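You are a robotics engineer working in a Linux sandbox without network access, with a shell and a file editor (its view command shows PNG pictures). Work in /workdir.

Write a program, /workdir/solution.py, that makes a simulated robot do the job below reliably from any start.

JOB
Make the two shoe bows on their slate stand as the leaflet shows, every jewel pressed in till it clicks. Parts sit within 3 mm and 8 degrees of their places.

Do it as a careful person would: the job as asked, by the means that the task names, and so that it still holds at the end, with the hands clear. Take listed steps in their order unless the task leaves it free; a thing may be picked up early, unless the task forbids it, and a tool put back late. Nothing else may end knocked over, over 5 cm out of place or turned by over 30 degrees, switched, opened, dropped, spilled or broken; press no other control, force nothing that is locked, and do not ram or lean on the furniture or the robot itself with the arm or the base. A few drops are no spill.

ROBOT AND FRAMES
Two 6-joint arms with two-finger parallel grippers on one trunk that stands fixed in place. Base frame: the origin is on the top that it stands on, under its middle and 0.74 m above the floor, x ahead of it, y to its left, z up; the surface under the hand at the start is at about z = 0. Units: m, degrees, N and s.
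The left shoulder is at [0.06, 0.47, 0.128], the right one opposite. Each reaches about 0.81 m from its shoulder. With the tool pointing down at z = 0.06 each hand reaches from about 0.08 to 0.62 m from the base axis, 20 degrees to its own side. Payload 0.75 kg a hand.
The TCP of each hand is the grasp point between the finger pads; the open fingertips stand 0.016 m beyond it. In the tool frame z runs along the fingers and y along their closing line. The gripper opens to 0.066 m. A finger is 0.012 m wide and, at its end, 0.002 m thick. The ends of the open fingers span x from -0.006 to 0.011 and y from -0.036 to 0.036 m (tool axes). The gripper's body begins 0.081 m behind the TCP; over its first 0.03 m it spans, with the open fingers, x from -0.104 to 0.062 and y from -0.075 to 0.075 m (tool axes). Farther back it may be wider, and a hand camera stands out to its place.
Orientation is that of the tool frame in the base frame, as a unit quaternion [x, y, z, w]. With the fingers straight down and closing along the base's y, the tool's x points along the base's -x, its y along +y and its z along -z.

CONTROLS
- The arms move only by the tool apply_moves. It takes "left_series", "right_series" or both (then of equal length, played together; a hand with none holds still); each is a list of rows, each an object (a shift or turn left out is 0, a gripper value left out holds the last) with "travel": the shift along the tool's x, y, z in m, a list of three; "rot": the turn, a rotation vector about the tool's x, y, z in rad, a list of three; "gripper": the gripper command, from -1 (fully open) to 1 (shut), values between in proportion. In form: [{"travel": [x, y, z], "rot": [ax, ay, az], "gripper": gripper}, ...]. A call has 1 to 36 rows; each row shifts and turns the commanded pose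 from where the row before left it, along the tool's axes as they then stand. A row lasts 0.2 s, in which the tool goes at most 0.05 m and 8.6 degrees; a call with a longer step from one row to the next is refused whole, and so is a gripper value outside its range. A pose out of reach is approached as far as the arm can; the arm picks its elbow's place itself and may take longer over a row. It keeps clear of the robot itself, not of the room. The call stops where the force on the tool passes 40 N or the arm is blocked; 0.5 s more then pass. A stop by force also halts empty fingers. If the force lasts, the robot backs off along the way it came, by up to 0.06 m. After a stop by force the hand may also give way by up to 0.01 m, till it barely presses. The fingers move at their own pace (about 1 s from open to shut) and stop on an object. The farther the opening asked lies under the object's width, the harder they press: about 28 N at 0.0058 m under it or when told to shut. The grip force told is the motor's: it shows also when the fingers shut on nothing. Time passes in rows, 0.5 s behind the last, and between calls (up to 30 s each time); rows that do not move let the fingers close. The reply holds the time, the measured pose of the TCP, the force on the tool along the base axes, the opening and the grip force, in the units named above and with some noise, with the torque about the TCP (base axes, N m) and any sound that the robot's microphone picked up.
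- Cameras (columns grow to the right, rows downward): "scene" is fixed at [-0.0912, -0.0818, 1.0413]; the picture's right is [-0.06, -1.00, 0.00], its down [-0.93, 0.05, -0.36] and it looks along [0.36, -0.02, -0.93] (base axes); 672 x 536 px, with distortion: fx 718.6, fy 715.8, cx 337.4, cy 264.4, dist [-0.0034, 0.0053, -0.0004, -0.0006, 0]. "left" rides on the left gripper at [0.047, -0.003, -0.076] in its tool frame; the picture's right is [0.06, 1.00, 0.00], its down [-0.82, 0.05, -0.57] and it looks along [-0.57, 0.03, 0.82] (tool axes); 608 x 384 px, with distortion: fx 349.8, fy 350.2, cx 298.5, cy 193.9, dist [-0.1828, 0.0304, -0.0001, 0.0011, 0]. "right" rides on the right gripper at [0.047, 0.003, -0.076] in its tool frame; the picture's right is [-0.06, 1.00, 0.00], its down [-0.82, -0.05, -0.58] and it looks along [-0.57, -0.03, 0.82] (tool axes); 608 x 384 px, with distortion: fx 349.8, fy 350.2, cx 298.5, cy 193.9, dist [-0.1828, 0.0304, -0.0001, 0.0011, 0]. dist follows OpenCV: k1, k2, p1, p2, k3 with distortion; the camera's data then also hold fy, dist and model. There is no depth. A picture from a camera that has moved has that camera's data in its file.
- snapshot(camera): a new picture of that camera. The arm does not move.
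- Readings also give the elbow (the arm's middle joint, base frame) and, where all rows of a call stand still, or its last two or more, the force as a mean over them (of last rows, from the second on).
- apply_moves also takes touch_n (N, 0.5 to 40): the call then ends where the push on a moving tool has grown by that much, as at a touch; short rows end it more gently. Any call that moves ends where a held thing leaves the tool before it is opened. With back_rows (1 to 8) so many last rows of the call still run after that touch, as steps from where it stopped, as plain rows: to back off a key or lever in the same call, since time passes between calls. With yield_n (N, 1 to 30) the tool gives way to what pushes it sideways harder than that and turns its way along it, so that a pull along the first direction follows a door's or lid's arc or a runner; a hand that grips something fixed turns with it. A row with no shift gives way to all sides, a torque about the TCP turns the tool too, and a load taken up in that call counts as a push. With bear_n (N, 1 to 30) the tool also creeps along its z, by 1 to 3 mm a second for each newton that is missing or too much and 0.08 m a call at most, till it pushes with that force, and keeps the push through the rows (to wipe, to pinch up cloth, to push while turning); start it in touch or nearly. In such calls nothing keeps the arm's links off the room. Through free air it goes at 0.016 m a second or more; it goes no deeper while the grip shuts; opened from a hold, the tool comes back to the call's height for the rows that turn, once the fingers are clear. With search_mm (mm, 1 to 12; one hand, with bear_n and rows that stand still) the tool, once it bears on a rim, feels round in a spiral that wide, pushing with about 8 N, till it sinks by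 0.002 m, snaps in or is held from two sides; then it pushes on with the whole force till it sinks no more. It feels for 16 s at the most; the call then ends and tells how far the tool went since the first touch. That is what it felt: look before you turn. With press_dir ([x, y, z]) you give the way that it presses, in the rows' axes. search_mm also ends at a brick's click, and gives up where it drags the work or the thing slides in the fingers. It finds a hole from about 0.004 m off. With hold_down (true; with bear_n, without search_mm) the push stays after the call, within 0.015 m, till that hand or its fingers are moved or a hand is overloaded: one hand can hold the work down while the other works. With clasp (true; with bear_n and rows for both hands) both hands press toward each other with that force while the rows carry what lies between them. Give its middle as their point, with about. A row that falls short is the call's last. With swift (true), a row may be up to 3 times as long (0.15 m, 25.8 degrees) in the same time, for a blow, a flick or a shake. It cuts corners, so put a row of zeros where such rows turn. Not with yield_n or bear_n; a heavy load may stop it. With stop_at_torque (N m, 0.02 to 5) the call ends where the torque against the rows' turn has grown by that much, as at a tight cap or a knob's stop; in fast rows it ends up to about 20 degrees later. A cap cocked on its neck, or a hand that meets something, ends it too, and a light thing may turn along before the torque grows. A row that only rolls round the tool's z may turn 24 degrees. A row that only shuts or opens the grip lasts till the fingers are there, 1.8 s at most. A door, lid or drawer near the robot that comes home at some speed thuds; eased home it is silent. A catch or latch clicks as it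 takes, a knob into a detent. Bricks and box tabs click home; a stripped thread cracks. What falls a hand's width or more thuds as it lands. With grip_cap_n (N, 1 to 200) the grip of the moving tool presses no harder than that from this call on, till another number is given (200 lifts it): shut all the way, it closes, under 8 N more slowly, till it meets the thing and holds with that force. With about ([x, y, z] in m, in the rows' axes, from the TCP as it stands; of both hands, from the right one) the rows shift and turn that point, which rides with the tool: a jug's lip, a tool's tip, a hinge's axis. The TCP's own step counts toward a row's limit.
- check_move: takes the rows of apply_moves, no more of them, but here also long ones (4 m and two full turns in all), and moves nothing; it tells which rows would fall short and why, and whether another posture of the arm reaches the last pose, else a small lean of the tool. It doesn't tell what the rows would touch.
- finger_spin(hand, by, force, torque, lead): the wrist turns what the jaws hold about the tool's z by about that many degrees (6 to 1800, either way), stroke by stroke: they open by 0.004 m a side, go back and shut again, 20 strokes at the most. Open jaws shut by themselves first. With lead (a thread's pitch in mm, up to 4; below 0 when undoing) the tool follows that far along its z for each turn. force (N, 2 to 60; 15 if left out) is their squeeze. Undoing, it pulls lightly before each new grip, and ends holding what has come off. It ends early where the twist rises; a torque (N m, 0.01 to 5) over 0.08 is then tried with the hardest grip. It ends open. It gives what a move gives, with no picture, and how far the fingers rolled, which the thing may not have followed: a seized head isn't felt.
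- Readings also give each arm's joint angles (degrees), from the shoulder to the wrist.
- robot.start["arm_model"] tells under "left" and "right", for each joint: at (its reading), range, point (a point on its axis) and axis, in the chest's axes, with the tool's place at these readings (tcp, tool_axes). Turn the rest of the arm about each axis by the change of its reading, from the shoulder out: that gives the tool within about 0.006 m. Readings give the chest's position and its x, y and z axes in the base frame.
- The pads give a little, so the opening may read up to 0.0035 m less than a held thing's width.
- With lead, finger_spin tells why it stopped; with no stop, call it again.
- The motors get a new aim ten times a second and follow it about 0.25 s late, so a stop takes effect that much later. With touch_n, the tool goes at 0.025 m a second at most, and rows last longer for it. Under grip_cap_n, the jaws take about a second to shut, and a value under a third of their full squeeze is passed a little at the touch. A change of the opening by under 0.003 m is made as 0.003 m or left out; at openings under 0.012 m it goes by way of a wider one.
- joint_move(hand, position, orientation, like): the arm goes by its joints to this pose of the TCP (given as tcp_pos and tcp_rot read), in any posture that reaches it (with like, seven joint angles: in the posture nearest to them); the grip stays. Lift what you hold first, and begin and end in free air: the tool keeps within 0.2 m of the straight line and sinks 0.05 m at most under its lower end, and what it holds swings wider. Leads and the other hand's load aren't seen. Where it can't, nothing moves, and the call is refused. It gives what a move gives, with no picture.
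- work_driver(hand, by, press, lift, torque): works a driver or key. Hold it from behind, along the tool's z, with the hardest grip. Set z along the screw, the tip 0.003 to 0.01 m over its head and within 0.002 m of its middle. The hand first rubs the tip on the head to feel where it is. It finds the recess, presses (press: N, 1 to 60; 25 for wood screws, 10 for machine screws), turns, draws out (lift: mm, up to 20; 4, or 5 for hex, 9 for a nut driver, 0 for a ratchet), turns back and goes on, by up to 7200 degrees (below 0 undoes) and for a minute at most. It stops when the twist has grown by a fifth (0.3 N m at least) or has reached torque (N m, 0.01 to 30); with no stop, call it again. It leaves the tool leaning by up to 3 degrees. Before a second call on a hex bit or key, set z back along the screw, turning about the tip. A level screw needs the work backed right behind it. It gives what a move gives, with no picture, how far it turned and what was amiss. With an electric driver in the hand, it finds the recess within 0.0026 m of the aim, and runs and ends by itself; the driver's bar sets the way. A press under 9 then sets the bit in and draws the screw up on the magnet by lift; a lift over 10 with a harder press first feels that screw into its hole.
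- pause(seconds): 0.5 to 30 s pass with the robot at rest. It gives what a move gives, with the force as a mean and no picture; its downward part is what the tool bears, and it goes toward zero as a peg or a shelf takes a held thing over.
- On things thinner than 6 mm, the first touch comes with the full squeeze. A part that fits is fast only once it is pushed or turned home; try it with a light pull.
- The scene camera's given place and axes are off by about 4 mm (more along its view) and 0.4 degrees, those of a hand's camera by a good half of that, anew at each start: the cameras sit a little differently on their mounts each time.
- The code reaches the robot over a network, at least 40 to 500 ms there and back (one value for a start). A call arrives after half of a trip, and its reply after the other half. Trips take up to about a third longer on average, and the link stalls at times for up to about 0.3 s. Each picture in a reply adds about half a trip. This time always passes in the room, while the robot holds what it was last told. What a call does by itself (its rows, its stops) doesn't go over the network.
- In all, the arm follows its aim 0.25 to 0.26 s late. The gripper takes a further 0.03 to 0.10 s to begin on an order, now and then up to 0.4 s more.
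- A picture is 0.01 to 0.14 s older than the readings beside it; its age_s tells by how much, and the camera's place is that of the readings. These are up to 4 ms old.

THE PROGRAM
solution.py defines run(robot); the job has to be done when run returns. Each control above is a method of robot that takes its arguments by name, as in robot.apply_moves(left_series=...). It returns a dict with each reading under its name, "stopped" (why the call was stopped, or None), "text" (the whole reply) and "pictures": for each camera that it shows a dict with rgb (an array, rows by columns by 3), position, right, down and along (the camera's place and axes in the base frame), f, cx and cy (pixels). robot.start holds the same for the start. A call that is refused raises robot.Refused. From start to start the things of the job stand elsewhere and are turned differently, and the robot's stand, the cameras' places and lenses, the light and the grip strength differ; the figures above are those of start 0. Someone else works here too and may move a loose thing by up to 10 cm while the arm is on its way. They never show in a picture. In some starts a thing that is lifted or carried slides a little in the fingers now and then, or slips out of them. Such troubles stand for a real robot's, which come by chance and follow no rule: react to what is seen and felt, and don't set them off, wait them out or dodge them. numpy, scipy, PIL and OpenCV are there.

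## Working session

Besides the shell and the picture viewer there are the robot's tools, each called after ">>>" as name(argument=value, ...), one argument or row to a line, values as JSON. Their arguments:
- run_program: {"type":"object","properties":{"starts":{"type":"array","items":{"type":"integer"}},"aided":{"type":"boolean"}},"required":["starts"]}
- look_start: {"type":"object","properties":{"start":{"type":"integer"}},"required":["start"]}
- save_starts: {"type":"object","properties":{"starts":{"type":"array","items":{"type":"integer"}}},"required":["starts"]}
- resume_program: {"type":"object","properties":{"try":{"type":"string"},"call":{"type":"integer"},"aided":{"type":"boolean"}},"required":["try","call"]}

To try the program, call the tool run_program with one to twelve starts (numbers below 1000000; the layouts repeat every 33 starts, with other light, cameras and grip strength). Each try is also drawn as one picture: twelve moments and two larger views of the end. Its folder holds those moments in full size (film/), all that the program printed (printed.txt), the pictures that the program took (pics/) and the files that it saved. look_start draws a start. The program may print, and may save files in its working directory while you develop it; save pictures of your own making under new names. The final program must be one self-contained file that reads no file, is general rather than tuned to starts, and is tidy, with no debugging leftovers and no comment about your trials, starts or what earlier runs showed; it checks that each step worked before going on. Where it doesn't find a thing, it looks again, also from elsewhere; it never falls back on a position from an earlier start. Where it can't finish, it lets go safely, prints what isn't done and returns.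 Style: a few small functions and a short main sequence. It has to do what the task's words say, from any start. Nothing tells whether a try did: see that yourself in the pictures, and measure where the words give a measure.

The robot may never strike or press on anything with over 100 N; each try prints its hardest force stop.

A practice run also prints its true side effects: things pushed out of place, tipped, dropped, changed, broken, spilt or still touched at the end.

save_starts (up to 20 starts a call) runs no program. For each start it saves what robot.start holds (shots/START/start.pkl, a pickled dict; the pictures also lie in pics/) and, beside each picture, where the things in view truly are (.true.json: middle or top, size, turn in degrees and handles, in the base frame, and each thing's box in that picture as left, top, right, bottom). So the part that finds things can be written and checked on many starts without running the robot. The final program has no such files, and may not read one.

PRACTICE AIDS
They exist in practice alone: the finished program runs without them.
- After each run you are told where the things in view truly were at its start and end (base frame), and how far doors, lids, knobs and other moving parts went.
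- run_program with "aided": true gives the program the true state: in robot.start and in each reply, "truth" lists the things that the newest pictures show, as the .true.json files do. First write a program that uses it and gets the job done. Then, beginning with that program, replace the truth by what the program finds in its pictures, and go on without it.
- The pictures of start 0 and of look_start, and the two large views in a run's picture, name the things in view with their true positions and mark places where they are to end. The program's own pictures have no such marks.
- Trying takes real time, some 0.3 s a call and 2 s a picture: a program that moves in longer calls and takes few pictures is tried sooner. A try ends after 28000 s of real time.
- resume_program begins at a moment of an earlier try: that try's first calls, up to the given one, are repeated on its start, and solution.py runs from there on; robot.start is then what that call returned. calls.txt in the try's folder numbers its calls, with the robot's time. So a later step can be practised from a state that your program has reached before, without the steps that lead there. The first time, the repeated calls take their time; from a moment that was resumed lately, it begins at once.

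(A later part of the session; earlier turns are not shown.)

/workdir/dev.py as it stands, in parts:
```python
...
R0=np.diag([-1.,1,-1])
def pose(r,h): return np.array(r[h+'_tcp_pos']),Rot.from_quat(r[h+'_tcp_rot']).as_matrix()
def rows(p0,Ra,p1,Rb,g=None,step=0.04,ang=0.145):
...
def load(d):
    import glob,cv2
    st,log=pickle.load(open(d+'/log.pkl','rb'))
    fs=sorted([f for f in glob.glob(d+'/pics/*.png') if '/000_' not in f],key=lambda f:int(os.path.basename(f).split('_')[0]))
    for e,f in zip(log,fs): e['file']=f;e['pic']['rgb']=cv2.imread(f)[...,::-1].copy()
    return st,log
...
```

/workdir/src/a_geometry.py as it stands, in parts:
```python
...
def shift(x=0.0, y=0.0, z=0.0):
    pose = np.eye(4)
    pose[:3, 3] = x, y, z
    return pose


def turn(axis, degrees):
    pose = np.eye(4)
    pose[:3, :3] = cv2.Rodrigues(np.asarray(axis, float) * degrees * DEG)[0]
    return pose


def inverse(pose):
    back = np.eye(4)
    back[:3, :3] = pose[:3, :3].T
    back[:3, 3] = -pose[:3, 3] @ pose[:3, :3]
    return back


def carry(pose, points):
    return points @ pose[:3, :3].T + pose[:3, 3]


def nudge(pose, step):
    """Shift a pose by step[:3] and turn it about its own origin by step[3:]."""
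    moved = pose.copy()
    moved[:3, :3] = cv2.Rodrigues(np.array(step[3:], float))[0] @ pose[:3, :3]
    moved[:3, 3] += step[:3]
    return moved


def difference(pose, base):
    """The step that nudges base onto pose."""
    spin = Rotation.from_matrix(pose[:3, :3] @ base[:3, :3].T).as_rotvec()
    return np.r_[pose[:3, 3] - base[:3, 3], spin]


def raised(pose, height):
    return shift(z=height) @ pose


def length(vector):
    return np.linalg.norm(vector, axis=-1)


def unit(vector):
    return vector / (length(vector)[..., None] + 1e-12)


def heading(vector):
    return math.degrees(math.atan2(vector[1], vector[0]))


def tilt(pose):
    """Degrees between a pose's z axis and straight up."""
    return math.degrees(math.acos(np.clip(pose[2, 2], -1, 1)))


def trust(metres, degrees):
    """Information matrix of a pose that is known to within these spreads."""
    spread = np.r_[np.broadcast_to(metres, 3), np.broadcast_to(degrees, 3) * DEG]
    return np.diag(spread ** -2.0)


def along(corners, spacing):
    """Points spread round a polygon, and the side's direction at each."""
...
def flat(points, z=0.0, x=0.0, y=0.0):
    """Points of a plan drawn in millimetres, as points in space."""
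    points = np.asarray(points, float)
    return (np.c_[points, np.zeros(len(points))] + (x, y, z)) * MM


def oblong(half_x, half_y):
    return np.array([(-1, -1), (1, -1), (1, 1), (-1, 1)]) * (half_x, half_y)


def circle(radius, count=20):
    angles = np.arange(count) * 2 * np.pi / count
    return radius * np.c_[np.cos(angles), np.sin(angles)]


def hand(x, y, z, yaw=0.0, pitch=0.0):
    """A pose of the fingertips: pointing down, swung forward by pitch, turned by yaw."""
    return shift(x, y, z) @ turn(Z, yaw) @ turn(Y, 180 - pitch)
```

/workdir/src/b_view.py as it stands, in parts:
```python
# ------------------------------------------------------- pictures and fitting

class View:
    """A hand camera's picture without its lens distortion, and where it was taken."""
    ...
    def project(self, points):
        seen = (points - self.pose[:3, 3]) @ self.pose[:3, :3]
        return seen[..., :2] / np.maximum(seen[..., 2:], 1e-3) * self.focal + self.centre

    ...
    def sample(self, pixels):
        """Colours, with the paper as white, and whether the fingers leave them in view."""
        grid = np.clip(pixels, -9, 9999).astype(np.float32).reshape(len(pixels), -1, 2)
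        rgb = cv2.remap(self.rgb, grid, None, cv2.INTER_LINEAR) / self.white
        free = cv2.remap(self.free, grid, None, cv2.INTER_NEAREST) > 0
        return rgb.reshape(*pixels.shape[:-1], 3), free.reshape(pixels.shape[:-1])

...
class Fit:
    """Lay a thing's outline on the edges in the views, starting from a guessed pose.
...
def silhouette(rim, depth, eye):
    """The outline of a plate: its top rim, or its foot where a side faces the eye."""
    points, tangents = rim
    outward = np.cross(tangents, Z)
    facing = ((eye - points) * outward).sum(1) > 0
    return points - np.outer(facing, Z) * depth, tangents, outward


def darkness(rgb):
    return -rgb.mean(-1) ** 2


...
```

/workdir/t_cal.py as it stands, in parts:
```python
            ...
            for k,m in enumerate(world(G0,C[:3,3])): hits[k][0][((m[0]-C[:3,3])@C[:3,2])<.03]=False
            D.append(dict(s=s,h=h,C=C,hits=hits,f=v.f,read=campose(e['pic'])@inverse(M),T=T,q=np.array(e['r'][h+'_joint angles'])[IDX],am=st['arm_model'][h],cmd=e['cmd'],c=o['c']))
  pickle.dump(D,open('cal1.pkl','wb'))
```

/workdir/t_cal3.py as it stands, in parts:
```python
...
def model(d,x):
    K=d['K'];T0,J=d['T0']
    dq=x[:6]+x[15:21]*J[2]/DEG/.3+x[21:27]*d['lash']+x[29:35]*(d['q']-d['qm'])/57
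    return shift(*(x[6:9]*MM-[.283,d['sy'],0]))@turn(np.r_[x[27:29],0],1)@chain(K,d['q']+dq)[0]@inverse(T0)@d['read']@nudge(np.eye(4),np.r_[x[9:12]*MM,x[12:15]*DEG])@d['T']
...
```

```bash
cd /workdir; sed -i 's/return -rgb.mean(-1) \*\* 2$/return -rgb.mean(-1) ** 2.2/' src/b_view.py
cat > src/c_stage.py <<'E'
# ------------------------------------------------------------------ the stage
# All places are in the slate's frame: the origin lies on the table under the
# slate's middle, x points away from the robot and y to its left.

BOARD_TOP, SLATE_TOP, PEG_TOP, POST_TOP = 10.0, 21.1, 30.6, 46.0
SLATE = flat(oblong(57.5, 165), SLATE_TOP)
BOARD = flat(oblong(140, 380), BOARD_TOP, x=62)
PAPER = flat(oblong(134.2, 374.2), BOARD_TOP, x=62)
POST_X, POST_Y = 17.5, 83.0
PEGS = [flat(circle(9, 14), PEG_TOP, 20, y) for y in (-133, -33, 33, 133)]
SLATE_RIM, PAPER_RIM = along(SLATE, 5 * MM), along(PAPER, 12 * MM)


def stage_outline(eye, view):
    return [(darkness, *silhouette(SLATE_RIM, (SLATE_TOP - BOARD_TOP) * MM, eye)),
            (paleness, *silhouette(PAPER_RIM, 0, eye))]


def seek_slate(view):
    """Find the dark oblong in a picture whose camera is only roughly known."""
    cell, half = 4 * MM, 150
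    steps = np.arange(-half, half + 1) * cell
    x, y = np.meshgrid(steps + view.pose[0, 3], steps + view.pose[1, 3])
    rgb, free = view.sample(view.project(np.dstack([x, y, np.full_like(x, SLATE_TOP * MM)])))
    dark = np.clip((0.62 - rgb.mean(-1)) / 0.12, -1, 1) - 2 * (np.ptp(rgb, axis=-1) > 0.22)
    dark = (np.maximum(dark, -1) * free).astype(np.float32)
    best = (0, None)
    for yaw in range(-30, 31, 2):
        stamp = np.zeros((111, 111), np.float32)
        for margin, weight in ((16, -2.0), (2, 0.0), (-2, 1.0)):
            corners = carry(turn(Z, yaw), flat(oblong(57.5 + margin, 165 + margin)))
            cv2.fillPoly(stamp, [np.int32(np.round(corners[:, :2] / cell + 55))], weight)
        score = cv2.filter2D(dark, -1, stamp, borderType=cv2.BORDER_CONSTANT) / abs(stamp).sum()
        row, column = np.unravel_index(score.argmax(), score.shape)
        if score[row, column] > best[0]:
            best = (score[row, column], shift(x[row, column], y[row, column]) @ turn(Z, yaw))
    return best


E
cat > src/d_arm.py <<'E'
# ------------------------------------------------------------------- the arms

class Linkage:
    """Closed-form kinematics of an arm: swing, shoulder, elbow and three wrist joints."""

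    LOW = np.array([-168, -85, 14, -165, 14, -168])
    HIGH = np.array([168, 76, 160, 165, 121, 168])

    def __init__(self, model, chest):
        joints = np.array(model["point"])
        self.shoulder = joints[1] + chest
        self.upper, self.fore = length(joints[3] - joints[1]), length(joints[5] - joints[3])
        self.palm = length(model["tcp"] - joints[5])

    def pose(self, angles):
        swing, shoulder, elbow, twist, wrist, roll = angles
        return (shift(*self.shoulder) @ turn(Z, swing) @ turn(Y, shoulder) @ shift(z=self.upper)
                @ turn(Y, elbow) @ shift(z=self.fore) @ turn(Z, twist) @ turn(Y, wrist)
                @ turn(Z, roll) @ shift(z=self.palm))

    def angles(self, pose):
        wrist = pose[:3, 3] - self.palm * pose[:3, 2] - self.shoulder
        a, b = self.upper, self.fore
        elbow = math.acos(min(1, max(-1, (wrist @ wrist - a * a - b * b) / (2 * a * b))))
        shoulder = (math.atan2(math.hypot(*wrist[:2]), wrist[2])
                    - math.atan2(b * math.sin(elbow), a + b * math.cos(elbow)))
        swing = heading(wrist)
        rest = (turn(Z, swing) @ turn(Y, (shoulder + elbow) / DEG))[:3, :3].T @ pose[:3, :3]
        return np.array([swing, shoulder / DEG, elbow / DEG, heading(rest[:, 2]), tilt(rest),
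                         heading(rest[2] * (-1, 1, 1))])


FINGER_EDGES = [((5, 0, 0), (-5, 0, 0), -Y, 0.2, 0.8, 6),
                ((5, 1.64, 0), (11, 14.75, -30), X, 0.05, 0.9, 14),
                ((-5, 0, 0), (-19, 3.87, -40), -Y, 0.1, 1.0, 14)]
FINGER_SHADE = np.array([(5, 0, 0), (5, 1.6, 0), (12.5, 18, -38), (20, 24, -48.6),
                         (20, 150, -48.6), (-33, 150, -80), (-33, 7.7, -80), (-5, 0, 0)]) * MM


def both_fingers(points, width):
    return [(points + Y * width / 2) * (1, side, 1) for side in (1, -1)]


def finger_outline(eye, view):
    for a, b, outward, first, last, count in FINGER_EDGES:
        side = np.subtract(b, a)
        points = (a + np.linspace(first, last, count)[:, None] * side) * MM
        for spots, mirror in zip(both_fingers(points, view.width), ((1, 1, 1), (1, -1, 1))):
            yield (darkness, spots, np.tile(unit(side) * mirror, (count, 1)),
                   np.tile(outward * mirror, (count, 1)))


class Body:
    """Where an arm's fingertips truly are, learnt from its own pictures of the stage.

    The errors are the six joints' offsets, the place of the arm's foot and that of the tips.
    """

    TIPS = shift(3.0 * MM, 0, 16 * MM)
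    SPREAD = np.r_[[3.0] * 6, 0.03, 0.03, 0.012, 0.5 * DEG, 0.5 * DEG, 3 * DEG,
                   [1.5 * MM] * 3, [0.3 * DEG] * 3]

    def __init__(self, start, side):
        self.link = Linkage(start["arm_model"][side], start["chest position"])
        self.foot, self.errors, self.sightings = np.eye(4), np.zeros(18), []
        view = View(start["pictures"][side], start[side + "_width"])
        self.lens = inverse(read_pose(start, side)) @ view.read
        self.mount = inverse(self.TIPS) @ self.lens
        self.fit_mount([view])

    def fit_mount(self, views):
        """Place the camera on the hand by the fingers' edges in its pictures."""
        nominal = inverse(self.TIPS) @ self.lens
        poses = [(view.pose, view.free) for view in views]
        for view in views:
            view.pose, view.free = nominal, view.inside
        fit = Fit(finger_outline, views, inverse(self.mount @ inverse(nominal)),
                  trust(5 * MM, 0.25) * len(views), (24, 16, 8, 4, 3), nominal[:3, 3])
        for view, (pose, free) in zip(views, poses):
            view.pose, view.free = pose, free
        if fit.share > 0.5:
            self.mount = inverse(fit.pose) @ nominal

    def tips(self, read, errors=None):
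        errors = self.errors if errors is None else errors
        return (nudge(self.foot, errors[6:12]) @ self.link.pose(self.link.angles(read) + errors[:6])
                @ nudge(self.TIPS, errors[12:]))

    def angles_for(self, tips):
        """The joint readings with which the fingertips stand at a pose."""
        pose = (inverse(nudge(self.foot, self.errors[6:12])) @ tips
                @ inverse(nudge(self.TIPS, self.errors[12:])))
        angles = self.link.angles(pose)
        return angles - self.errors[:6] * (angles[2] > 5)

    def reaches(self, tips):
        angles = self.angles_for(tips)
        return bool(np.all((angles > Linkage.LOW) & (angles < Linkage.HIGH)))

    def place(self, view):
        """Give a view its camera's pose and hide the fingers in it."""
        view.pose, shade = self.mount, np.zeros_like(view.inside)
        for corners in both_fingers(FINGER_SHADE, view.width):
            cv2.fillPoly(shade, [np.int32(view.project(corners))], 1)
        view.free = view.inside & (1 - cv2.dilate(shade, np.ones((7, 7))))
        view.tips = self.tips(view.read @ inverse(self.lens))
        view.pose = view.tips @ self.mount
        return view

    def slopes(self, read):
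        """How the fingertips move for one spread of each error."""
        here = self.tips(read)
        return np.array([difference(self.tips(read, self.errors + step * 0.01), here) * 100
                         for step in np.diag(self.SPREAD)]).T

    def learn(self, view):
        """Match the stage in a view and bring the errors up to date with it."""
        read = self.place(view).read @ inverse(self.lens)
        slopes = self.slopes(read)
        doubt = slopes @ (self.doubt if self.sightings else np.eye(18)) @ slopes.T
        doubt += np.linalg.inv(trust(0.7 * MM, 0.15))
        widest = np.sqrt(np.trace(doubt[:3, :3])) * view.focal / view.pose[2, 3]
        reaches = [reach for reach in (26, 16, 9) if reach < 5 * widest] + [5, 3]
        fit = Fit(stage_outline, [view], np.eye(4), np.linalg.inv(doubt), reaches, view.tips[:3, 3])
        if fit.matched < 30 or fit.share < 0.45:
            return False
        noise = 4 * np.linalg.inv(fit.information + trust(0.1, 30)) + np.linalg.inv(trust(0.15 * MM, 0.03))
        self.sightings.append((read, inverse(fit.pose) @ view.pose, np.linalg.inv(noise)))
        self.adjust()
        self.place(view)
        return True

    def adjust(self):
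        for _ in range(3):
            normal, pull = np.eye(18), self.errors / self.SPREAD
            for read, camera, information in self.sightings:
                miss = difference(self.tips(read), camera @ inverse(self.mount))
                slopes = self.slopes(read)
                weighed = slopes.T @ information / math.sqrt(1 + miss @ information @ miss / 25)
                normal += weighed @ slopes
                pull += weighed @ miss
            self.doubt = np.linalg.inv(normal)
            self.errors = self.errors - self.doubt @ pull * self.SPREAD


def read_pose(reading, side):
    pose = shift(*reading[side + "_tcp_pos"])
    pose[:3, :3] = Rotation.from_quat(reading[side + "_tcp_rot"]).as_matrix()
    return pose


E
cat > lib.py <<'E'
import glob,pickle,os,sys,time,json
for _f in sorted(glob.glob('/workdir/src/[a-y]_*.py')): exec(compile(open(_f).read(),_f,'exec'))
np.set_printoptions(suppress=True,precision=2,linewidth=200)
U=np.r_[[MM]*3,[DEG]*3]
def start_of(s): return pickle.load(open(f'/workdir/shots/{s}/start.pkl','rb'))
E
cat > t1.py <<'E'
from lib import *
import dev
D=pickle.load(open('cal2.pkl','rb'))
for s in(0,1,6):
  st,log=dev.load(f'runs/006_start{s}');S=start_of(s)
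  for h in('right','left'):
    E=[e for e in log if e['cam']==h];O=[d for d in D if d['s']==s and d['h']==h]
    b=Body(S,h);print(s,h,'mount',difference(b.mount,O[0]['T'])/U,abs(b.link.pose(b.link.angles(read_pose(S,h)))-read_pose(S,h)).max(),b.link.angles(read_pose(S,h)))
    V=[View(e['pic'],e['r'][h+'_width']) for e in E];t=time.time()
    sc,P=seek_slate(b.place(V[0]));b.foot=inverse(P);print(sc,P[:2,3],heading(P[:,0]),time.time()-t)
    for v,o in zip(V,O):
        b.place(v);e0=difference(v.pose,o['C2'])/U;t=time.time();ok=b.learn(v)
        if s==0: print(ok,e0,difference(v.pose,o['C2'])/U,round(time.time()-t,2))
    b.fit_mount(V);b.adjust();print('mount',difference(b.mount,O[0]['T'])/U,len(b.sightings),len(V),b.errors/b.SPREAD)
E
python3 t1.py
```

```text
0 right mount [ 0.06  0.15 -0.52  0.08  0.02  0.02] 4.440892098500626e-16 [51.79 27.07 55.26 -0.05 98.65 51.44]
0.75218844 [ 0.29 -0.11] -2.0 0.11966323852539062
True [-4.71 26.29 -2.64 -3.18 -0.99 -1.49] [-0.61  0.71  0.06 -0.09 -0.08 -0.03] 0.04
True [-1.08  4.2   0.91 -0.99 -0.12  0.33] [-0.3   0.13 -0.04 -0.02 -0.06 -0.  ] 0.04
True [-1.08  0.    0.05  0.   -0.04  0.03] [-0.34  0.04 -0.   -0.02 -0.04  0.04] 0.04
True [ 0.07 -6.6   0.48 -0.11  0.08 -0.07] [ 0.16 -7.03  0.38 -0.07  0.06 -0.04] 0.05
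True [ 0.28  0.77  0.37 -0.07 -0.01 -0.03] [ 0.07  0.28  0.3  -0.05  0.03 -0.03] 0.06
True [-0.37  0.74  0.78 -0.12 -0.02 -0.1 ] [-0.01  0.6   0.53 -0.09  0.03 -0.07] 0.07
True [ 0.21  0.56  0.8  -0.05  0.11 -0.07] [ 0.24  0.1   0.51 -0.03  0.1  -0.04] 0.07
True [-0.24  0.18  0.2   0.05  0.01 -0.07] [-0.08  0.08  0.08  0.04  0.02 -0.07] 0.08
True [-1.52 -0.6   0.25 -0.03 -0.18 -0.09] [-1.44 -0.48  0.19  0.03 -0.21 -0.08] 0.09
True [-1.64  0.21  1.02 -0.09 -0.31  0.07] [-1.58  0.31  1.02 -0.06 -0.31  0.06] 0.1
True [-0.09  0.04  0.38 -0.03 -0.06 -0.01] [-0.05  0.07  0.34 -0.03 -0.03 -0.01] 0.1
True [ 0.59 -0.34 -0.23  0.07  0.08 -0.07] [ 0.43 -0.34 -0.2   0.07  0.07 -0.06] 0.11
True [-0.72 -0.28  0.11  0.   -0.06 -0.01] [-0.61 -0.26  0.12  0.02 -0.06 -0.01] 0.12
True [-0.51  0.04  0.09  0.01 -0.12 -0.02] [-0.37  0.1   0.06 -0.   -0.09 -0.02] 0.14
True [-0.08 -0.9   0.16  0.07  0.04  0.06] [-0.03 -0.86  0.18  0.07  0.03  0.06] 0.14
True [-0.37  0.14 -0.25 -0.03 -0.05  0.05] [-0.39  0.13 -0.22 -0.03 -0.05  0.04] 0.15
mount [ 0.13  0.12 -0.5   0.06 -0.03  0.03] 16 16 [-0.39  0.07 -0.16  0.59 -0.65 -1.32 -0.01 -0.71  0.06  0.55 -0.01 -0.48  0.13  0.35 -0.19 -0.58  0.79 -0.14]
0 left mount [ 0.1   0.   -0.7   0.    0.01  0.01] 5.551115123125783e-16 [-51.17  23.45  59.66   0.08  97.71 -50.94]
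0.7803212 [ 0.27 -0.07] 0.0 0.14384031295776367
True [22.73  2.65  8.36 -0.28  4.4  -1.43] [-1.16  0.42 -0.07 -0.03 -0.13 -0.11] 0.04
True [-0.93  0.56  0.1  -0.04 -0.06 -0.04] [-1.15  0.5   0.   -0.03 -0.13 -0.14] 0.04
True [-0.88 -2.57 -0.57  0.05 -0.17  0.58] [-0.56 -0.07 -0.38 -0.01 -0.11  0.05] 0.06
True [-18.58   5.93  -3.32  -1.23  -3.94  -0.94] [-16.84   4.96  -1.18  -1.33  -3.88  -0.74] 0.06
True [ 0.79  0.01  0.14  0.03  0.04 -0.02] [ 0.11  0.01 -0.03  0.    0.01 -0.01] 0.06
True [ 0.25 -0.48  0.76  0.05  0.05  0.03] [-0.02 -0.23  0.44  0.05 -0.    0.02] 0.07
True [ 0.48 -0.17  0.91  0.08  0.08 -0.04] [ 0.32 -0.05  0.51  0.04  0.05 -0.02] 0.08
True [ 0.07 -0.06  0.16  0.   -0.08  0.03] [-0.11 -0.05  0.07 -0.   -0.08  0.02] 0.1
True [ 0.13  0.93  0.2  -0.07  0.12  0.08] [-0.05  0.84  0.06 -0.09  0.05  0.06] 0.1
True [-1.48  1.93  0.13 -0.23 -0.14  0.03] [-1.43  1.75  0.18 -0.22 -0.17  0.02] 0.11
True [-1.05  1.15 -0.19 -0.06 -0.16 -0.07] [-0.94  0.9  -0.17 -0.06 -0.15 -0.07] 0.12
True [-0.23  0.91  0.65 -0.08  0.06 -0.06] [-0.2   0.87  0.62 -0.08  0.05 -0.06] 0.13
True [-2.4   0.27 -6.37  0.15 -0.77  0.12] [-2.34  0.16 -6.36  0.16 -0.8   0.12] 0.14
True [-1.48  0.91  0.11 -0.19 -0.17 -0.05] [-1.12  0.74  0.11 -0.14 -0.15 -0.04] 0.15
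True [ 0.26 -0.33  1.17  0.11  0.03 -0.01] [ 0.16 -0.34  1.1   0.11  0.04 -0.  ] 0.16
True [-1.51  0.35 -0.8  -0.02 -0.14 -0.08] [-1.38  0.26 -0.75 -0.01 -0.15 -0.07] 0.17
mount [ 0.16 -0.08 -0.62 -0.03 -0.04 -0.02] 16 16 [-0.54  0.25 -0.13  1.6  -0.39 -0.23 -0.6   0.16 -0.   -0.05 -1.03 -0.03 -0.37 -0.68  1.21  0.58  0.9  -0.02]
1 right mount [ 0.19 -0.14 -0.43 -0.06 -0.07 -0.04] 3.3306690738754696e-16 [ 63.56  49.19  23.1    0.05 108.89  63.35]
0.7193792 [ 0.28 -0.02] -4.0 0.12298822402954102
mount [ 0.17 -0.03 -0.54 -0.02 -0.04 -0.01] 16 16 [-0.6   0.07 -0.02  0.16  0.49 -0.58 -0.35  0.81  0.03  0.15 -0.23 -0.77 -0.01  0.33  0.23 -0.9   0.28 -0.06]
1 left mount [ 0.08 -0.01 -0.69 -0.01  0.03  0.01] 1.2706849461530112e-16 [-36.66   4.31  65.21  -0.07 111.15 -36.57]
0.65954 [ 0.29 -0.02] 8.0 0.10578274726867676
mount [ 0.19 -0.03 -0.64 -0.   -0.04 -0.01] 16 16 [ 1.35 -0.1  -0.1  -1.7   0.02  0.49 -0.77 -0.8   0.24 -0.61  0.7   1.86 -0.67  0.4   0.75  0.32  0.33  0.04]
6 right mount [ 0.05 -0.08 -0.44 -0.01  0.02 -0.04] 2.220446049250313e-16 [ 54.74  42.48  34.8   -0.07 103.79  54.49]
0.7164242 [0.28 0.  ] 0.0 0.10902547836303711
mount [ 0.16  0.05 -0.46  0.02 -0.06  0.02] 16 16 [ 0.01 -0.19 -0.06  0.45 -0.41 -0.06 -0.08 -0.62 -0.1  -0.51  0.91 -0.12  0.15  0.32  0.3  -0.84  0.62 -0.01]
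6 left mount [ 0.08 -0.06 -0.45 -0.05  0.    0.01] 6.661338147750939e-16 [-37.45   5.18  78.11  -0.14  97.47 -37.24]
0.68694216 [0.29 0.02] 0.0 0.10677862167358398
mount [ 0.15 -0.14 -0.52 -0.06 -0.04 -0.04] 16 16 [ 0.16 -0.03  0.13 -0.68  0.03 -0.25  0.19 -0.01 -0.    0.05 -0.37  0.01 -0.26  0.47  0.08 -0.11  0.55 -0.03]
```

```bash
cd /workdir; python3 - <<'E'
s=open('src/d_arm.py').read()
s=s.replace('''        self.sightings.append((read, inverse(fit.pose) @ view.pose, np.linalg.inv(noise)))''','''        self.sightings.append((read, slopes, inverse(fit.pose) @ view.pose, np.linalg.inv(noise)))''')
s=s.replace('''    def adjust(self):
        for _ in range(3):''','''    def adjust(self):
        if len(self.sightings) < 10:
            self.sightings = [(read, self.slopes(read), *rest) for read, _, *rest in self.sightings]
        for _ in range(3):''')
s=s.replace('''            for read, camera, information in self.sightings:''','''            for read, slopes, camera, information in self.sightings:''')
s=s.replace('''                slopes = self.slopes(read)
                weighed''','''                weighed''')
open('src/d_arm.py','w').write(s)
E
cat > src/e_motion.py <<'E'
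class Arm(Body):
    """Moves one arm in the slate's frame and takes its pictures."""

    OPEN = 66 * MM

    def __init__(self, robot, side):
        super().__init__(robot.start, side)
        self.robot, self.side, self.sign = robot, side, 1 if side == "left" else -1
        self.note(robot.start)
        self.aim = self.read

    def note(self, reading):
        self.reading, self.read = reading, read_pose(reading, self.side)
        self.width, self.force = reading[self.side + "_width"], np.array(reading[self.side + "_ft_force"])

    @property
    def here(self):
        return self.tips(self.read)

    def send(self, aims, width=None, **options):
        """Lead the command through poses given as the robot reads them."""
        for first in range(0, len(aims), 36):
            rows = []
            for aim in aims[first:first + 36]:
                step = difference(inverse(self.aim) @ aim, np.eye(4))
                rows.append({"travel": step[:3].tolist(), "rot": step[3:].tolist()})
                if width is not None:
                    rows[-1]["gripper"] = float(np.clip(1 - 2 * width / self.OPEN, -1, 1))
                self.aim = aim
            self.note(self.robot.apply_moves(**{self.side + "_series": rows}, **options))
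            if self.reading["stopped"]:
                break

    def line(self, start, goal, stride):
        """Poses on a straight way, turning the way round that the wrist allows."""
        step, ends = difference(goal, start), (self.link.angles(start), self.link.angles(goal))
        wide = abs(ends[1] - ends[0])[3:].max() > 40
        count = max(1, math.ceil(length(step[:3]) / stride), math.ceil(length(step[3:]) / (8 * DEG)))
        while True:
            poses = []
            for part in np.arange(1, count + 1) / count:
                pose = nudge(start, step * part)
                if wide:
                    pose[:3, :3] = self.link.pose(ends[0] + (ends[1] - ends[0]) * part)[:3, :3]
                    angles = self.link.angles(pose)
                    angles[2] = max(angles[2], 8)
                    pose = self.link.pose(angles)
                poses.append(pose)
            steps = np.array([difference(b, a) for a, b in zip([start] + poses, poses)])
            if length(steps[:, 3:]).max() < 8.3 * DEG and length(steps[:, :3]).max() < 0.048:
                return poses
            count += 1

    def move(self, *goals, width=None, stride=0.04, **options):
        """Take the fingertips through these poses."""
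        aims = [self.aim]
        for goal in goals:
            aims += self.line(aims[-1], self.link.pose(self.angles_for(goal)), stride)
        self.send(aims[1:], width, **options)

    def picture(self):
        picture = self.robot.snapshot(camera=self.side)["pictures"][self.side]
        view = View(picture, self.width)
        self.read = view.read @ inverse(self.lens)
        return self.place(view)

    def vantage(self, target, distance, yaw, pitch):
        """The pose from which a target shows just beyond the fingertips, so far from them."""
        pose = hand(*target, yaw, pitch)
        return pose @ shift(*unit(self.mount[:3, 3]) * distance)


E
cat > tap.py <<'E'
"""Development only: record calls for offline replay."""
import pickle,glob,os,copy
import numpy as np
def strip(r):
    r=dict(r)
    if r.get('pictures'): r['pictures']={c:{k:v for k,v in p.items() if k!='rgb'} for c,p in r['pictures'].items()}
    return r
class Tap:
    def __init__(s,robot):
        s._r=robot;s.start=robot.start;s.Refused=robot.Refused;s.f=open('tap.pkl','wb');s.n=0;s.truth={};s.last=None
        pickle.dump(robot.start,s.f);s.f.flush();s.last=robot.start.get('truth')
    def __getattr__(s,name):
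        fn=getattr(s._r,name)
        def call(**kw):
            try: r=fn(**kw)
            except s.Refused as e:
                pickle.dump((name,kw,str(e)),s.f);s.f.flush();raise
            s.n+=1;pickle.dump((name,kw,strip(r)),s.f);s.f.flush()
            if r.get('truth'): s.last=r['truth']
            return r
        return call
def read(d):
    import cv2
    f=open(d+'/tap.pkl','rb');st=pickle.load(f);L=[]
    while True:
        try: L.append(pickle.load(f))
        except Exception: break
    fs=sorted([f for f in glob.glob(d+'/pics/*.png') if not os.path.basename(f).startswith('000_')],key=lambda f:int(os.path.basename(f).split('_')[0]))
    k=0
    for name,kw,r in L:
        if isinstance(r,dict) and r.get('pictures'):
            for c,p in r['pictures'].items():
                if k<len(fs): p['file']=fs[k];k+=1
    return st,L
def withrgb(p):
    import cv2
    return dict(p,rgb=cv2.imread(p['file'])[...,::-1].copy())
class End(BaseException): pass
class Replay:
    class Refused(Exception): pass
    def __init__(s,d): s.start,s.L=read(d);s.n=0;s.last=s.start.get('truth');s.file=None
    def __getattr__(s,name):
        def call(**kw):
            if s.n>=len(s.L): raise End('log over')
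            n,k,r=s.L[s.n]
            if n!=name or (name=='snapshot' and k!=kw) or (name=='apply_moves' and set(k)!=set(kw)): raise End(f'call {s.n}: {name} {list(kw)} but log has {n} {list(k)}')
            s.n+=1
            if isinstance(r,str): raise s.Refused(r)
            if r.get('truth'): s.last=r['truth']
            if r.get('pictures'):
                s.file=list(r['pictures'].values())[0]['file'];r=dict(r,pictures={c:withrgb(p) for c,p in r['pictures'].items()})
            return r
        return call
E
cat > solution.py <<'E'
import sys; sys.path.insert(0,'/workdir')
from lib import *
from tap import Tap
def run(robot):
    robot=Tap(robot);out=open('log.txt','w',1);P=lambda *a:print(*a,file=out)
    L,R=Arm(robot,'left'),Arm(robot,'right')
    L.move(hand(.25,.38,.22));a=R;s=-1
    a.move(hand(.27,-.08,.2,0,-15));V=[a.picture()];sc,F=seek_slate(V[0]);a.foot=inverse(F);P(sc,F[:2,3]);a.learn(V[0])
    for x,y,d,yaw,pit in((.1,.1,.18,0,-10),(.0175,.083,.12,-90,15),(.0175,.083,.12,60,-10),(.05,.165,.07,-45,0),(-.05,.165,.07,0,-20),(0.03,0.03,.1,-90,25)):
        g=a.vantage((x,s*y,.02),d,yaw*s,pit)
        if not a.reaches(g): P('skip',x,y);continue
        a.move(g);V.append(a.picture());P(a.learn(V[-1]),difference(a.here,g)/U)
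    a.fit_mount(V);a.adjust();P(a.errors/a.SPREAD)
    rng=np.random.default_rng(0)
    def lag(): return a.link.angles(a.read)-a.link.angles(a.aim)
    def still(): a.note(robot.pause(seconds=.5))
    g=hand(-.02,-.083,.05,90,0);a.move(raised(g,.03),width=0)
    q=a.angles_for(g);up=a.angles_for(raised(g,.02))-q;P('up',up)
    for name,back,n in(('plain',up,3),('all',np.where(abs(up)<1.5,1.5*np.where(up<0,-1,1),up),3),('allslow',np.where(abs(up)<1.5,1.5*np.where(up<0,-1,1),up),6)):
        for k in range(6):
            t=q+rng.uniform(-.15,.15,6)
            a.send([a.link.pose(t+back)]*3+[a.link.pose(t+back*(1-(j+1)/n)) for j in range(n)]);l0=lag();d0=difference(a.read,a.aim)[:3]/MM;still()
            P(name,l0,lag(),d0,difference(a.read,a.aim)[:3]/MM,a.force)
    for k in range(6):
        t=q+rng.uniform(-.3,.3,6);A=np.array([.4,.8,.4,.4,.4,.4])
        a.send([a.link.pose(t+A*(-1)**j*f) for j,f in enumerate(np.linspace(2.2,.3,14))]+[a.link.pose(t)]);still()
        P('dither',lag(),difference(a.read,a.aim)[:3]/MM,a.force)
    def rep(t): P(t,'tip',a.here[:3,3]/MM,'read-aim',difference(a.read,a.aim)/U,'F',a.force,a.reading['right_wrist_torque'],a.reading['stopped'],a.reading['time_s'])
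    def back():
        a.send([raised(a.aim,.025),raised(a.aim,.05)]);rep(' up50');a.send([raised(a.aim,-.02)]);rep(' down20')
        off=difference(a.read,a.aim);a.aim=a.read;a.move(raised(g,.02));a.move(g);rep(' home')
    a.move(raised(g,.02));a.move(g);rep('home')
    for z in(.03,.025,.02,.015,.01,.005,0,-.005,-.01):
        a.move(hand(-.02,-.083,z,90,0),stride=.005);still();rep('plain %g'%z);P('    lag',lag())
    back()
    a.move(hand(-.02,-.083,-.01,90,0),stride=.005,touch_n=3);rep('touch');P(a.reading['text']);back()
    a.move(hand(-.02,-.083,.025,90,0));a.send([a.aim]*10,bear_n=15);rep('bear');P(a.reading['text']);back()
    a.move(hand(-.02,-.083,.025,90,0));a.send([a.aim]*10,bear_n=10,search_mm=3);rep('search');P(a.reading['text']);back()
    a.move(raised(g,.1))
E
```

```text
(no output)
```

>>> run_program(
  starts=[0,6],
  aided=true,
)

```text
start 0: the program ran to its end; ended at 178 s after 106 calls; force stops 1, the hardest at 48 N; side effects: none; picture: runs/009_start0/film.png
truly, at the start (base frame, m): ribbon tail middle [0.241, 0.161, 0.015], turned -121.0 degrees; glitter bow middle [0.4, -0.453, 0.016], turned -102.0 degrees; ribbon tail middle [0.275, -0.339, 0.015], turned -32.0 degrees; glitter bow middle [0.43, 0.199, 0.016], turned 38.0 degrees; knot jewel middle [0.468, 0.086, 0.018], turned -174.0 degrees; knot jewel middle [0.416, -0.211, 0.018], turned -54.0 degrees; round jewel middle [0.367, 0.089, 0.018], turned 134.0 degrees; round jewel middle [0.429, 0.114, 0.018], turned 77.0 degrees; round jewel middle [0.37, -0.11, 0.018], turned 67.0 degrees; round jewel middle [0.461, -0.204, 0.018], turned -104.0 degrees; round jewel middle [0.427, 0.044, 0.018], turned 133.0 degrees; round jewel middle [0.396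, -0.011, 0.018], turned -54.0 degrees; round jewel middle [0.467, 0.036, 0.018], turned 44.0 degrees; round jewel middle [0.39, 0.036, 0.018], turned 90.0 degrees; slate bow stand middle [0.283, -0.08, 0.028], turned -90.0 degrees; bow project board middle [0.345, -0.08, 0.005], turned -90.0 degrees
truly, at the end (base frame, m): ribbon tail middle [0.241, 0.161, 0.015], turned -121.0 degrees; glitter bow middle [0.4, -0.453, 0.016], turned -102.0 degrees; ribbon tail middle [0.276, -0.339, 0.015], turned -32.0 degrees; glitter bow middle [0.43, 0.199, 0.016], turned 38.0 degrees; knot jewel middle [0.468, 0.086, 0.018], turned -174.0 degrees; knot jewel middle [0.416, -0.211, 0.018], turned -54.0 degrees; round jewel middle [0.367, 0.089, 0.018], turned 134.0 degrees; round jewel middle [0.429, 0.114, 0.018], turned 77.0 degrees; round jewel middle [0.37, -0.11, 0.018], turned 67.0 degrees; round jewel middle [0.461, -0.204, 0.018], turned -104.0 degrees; round jewel middle [0.427, 0.044, 0.018], turned 133.0 degrees; round jewel middle [0.396, -0.011, 0.018], turned -54.0 degrees; round jewel middle [0.467, 0.036, 0.018], turned 44.0 degrees; round jewel middle [0.39, 0.036, 0.018], turned 90.0 degrees; slate bow stand middle [0.283, -0.079, 0.028], turned -90.0 degrees; bow project board middle [0.345, -0.08, 0.005], turned -90.0 degrees

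start 6: the program ran to its end; ended at 161 s after 106 calls; force stops 1, the hardest at 42 N; side effects: none; picture: runs/009_start6/film.png
truly, at the start (base frame, m): ribbon tail middle [0.197, 0.321, 0.013], turned -128.0 degrees; glitter bow middle [0.444, -0.331, 0.016], turned -169.0 degrees; ribbon tail middle [0.291, -0.335, 0.015], turned -85.0 degrees; glitter bow middle [0.43, 0.315, 0.016], turned -178.0 degrees; knot jewel middle [0.466, 0.172, 0.018], turned 118.0 degrees; knot jewel middle [0.432, 0.01, 0.018], turned -169.0 degrees; round jewel middle [0.39, 0.107, 0.018], turned 90.0 degrees; round jewel middle [0.451, 0.221, 0.018], turned -101.0 degrees; round jewel middle [0.384, 0.067, 0.018], turned 46.0 degrees; round jewel middle [0.421, -0.05, 0.018], turned -78.0 degrees; round jewel middle [0.504, 0.006, 0.009], turned -42.0 degrees; round jewel middle [0.401, -0.201, 0.018], turned 59.0 degrees; round jewel middle [0.483, -0.082, 0.018], turned 73.0 degrees; round jewel middle [0.373, -0.072, 0.018], turned -73.0 degrees; slate bow stand middle [0.283, 0.02, 0.028], turned -90.0 degrees; bow project board middle [0.345, 0.02, 0.005], turned -90.0 degrees
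truly, at the end (base frame, m): ribbon tail middle [0.197, 0.321, 0.013], turned -128.0 degrees; glitter bow middle [0.444, -0.331, 0.016], turned -169.0 degrees; ribbon tail middle [0.291, -0.335, 0.015], turned -85.0 degrees; glitter bow middle [0.43, 0.315, 0.016], turned -178.0 degrees; knot jewel middle [0.466, 0.172, 0.018], turned 118.0 degrees; knot jewel middle [0.432, 0.01, 0.018], turned -169.0 degrees; round jewel middle [0.39, 0.107, 0.018], turned 90.0 degrees; round jewel middle [0.451, 0.221, 0.018], turned -101.0 degrees; round jewel middle [0.384, 0.067, 0.018], turned 46.0 degrees; round jewel middle [0.421, -0.05, 0.018], turned -78.0 degrees; round jewel middle [0.504, 0.006, 0.009], turned -42.0 degrees; round jewel middle [0.483, -0.082, 0.018], turned 73.0 degrees; round jewel middle [0.373, -0.072, 0.018], turned -73.0 degrees; slate bow stand middle [0.283, 0.021, 0.028], turned -90.0 degrees; bow project board middle [0.345, 0.02, 0.005], turned -90.0 degrees; napkin middle [0.341, 0.611, 0.016], its own corners [[0.477, 0.609, 0.001], [0.377, 0.569, 0.002], [0.251, 0.672, 0.001], [0.357, 0.733, 0.001]], 31% lying open
```

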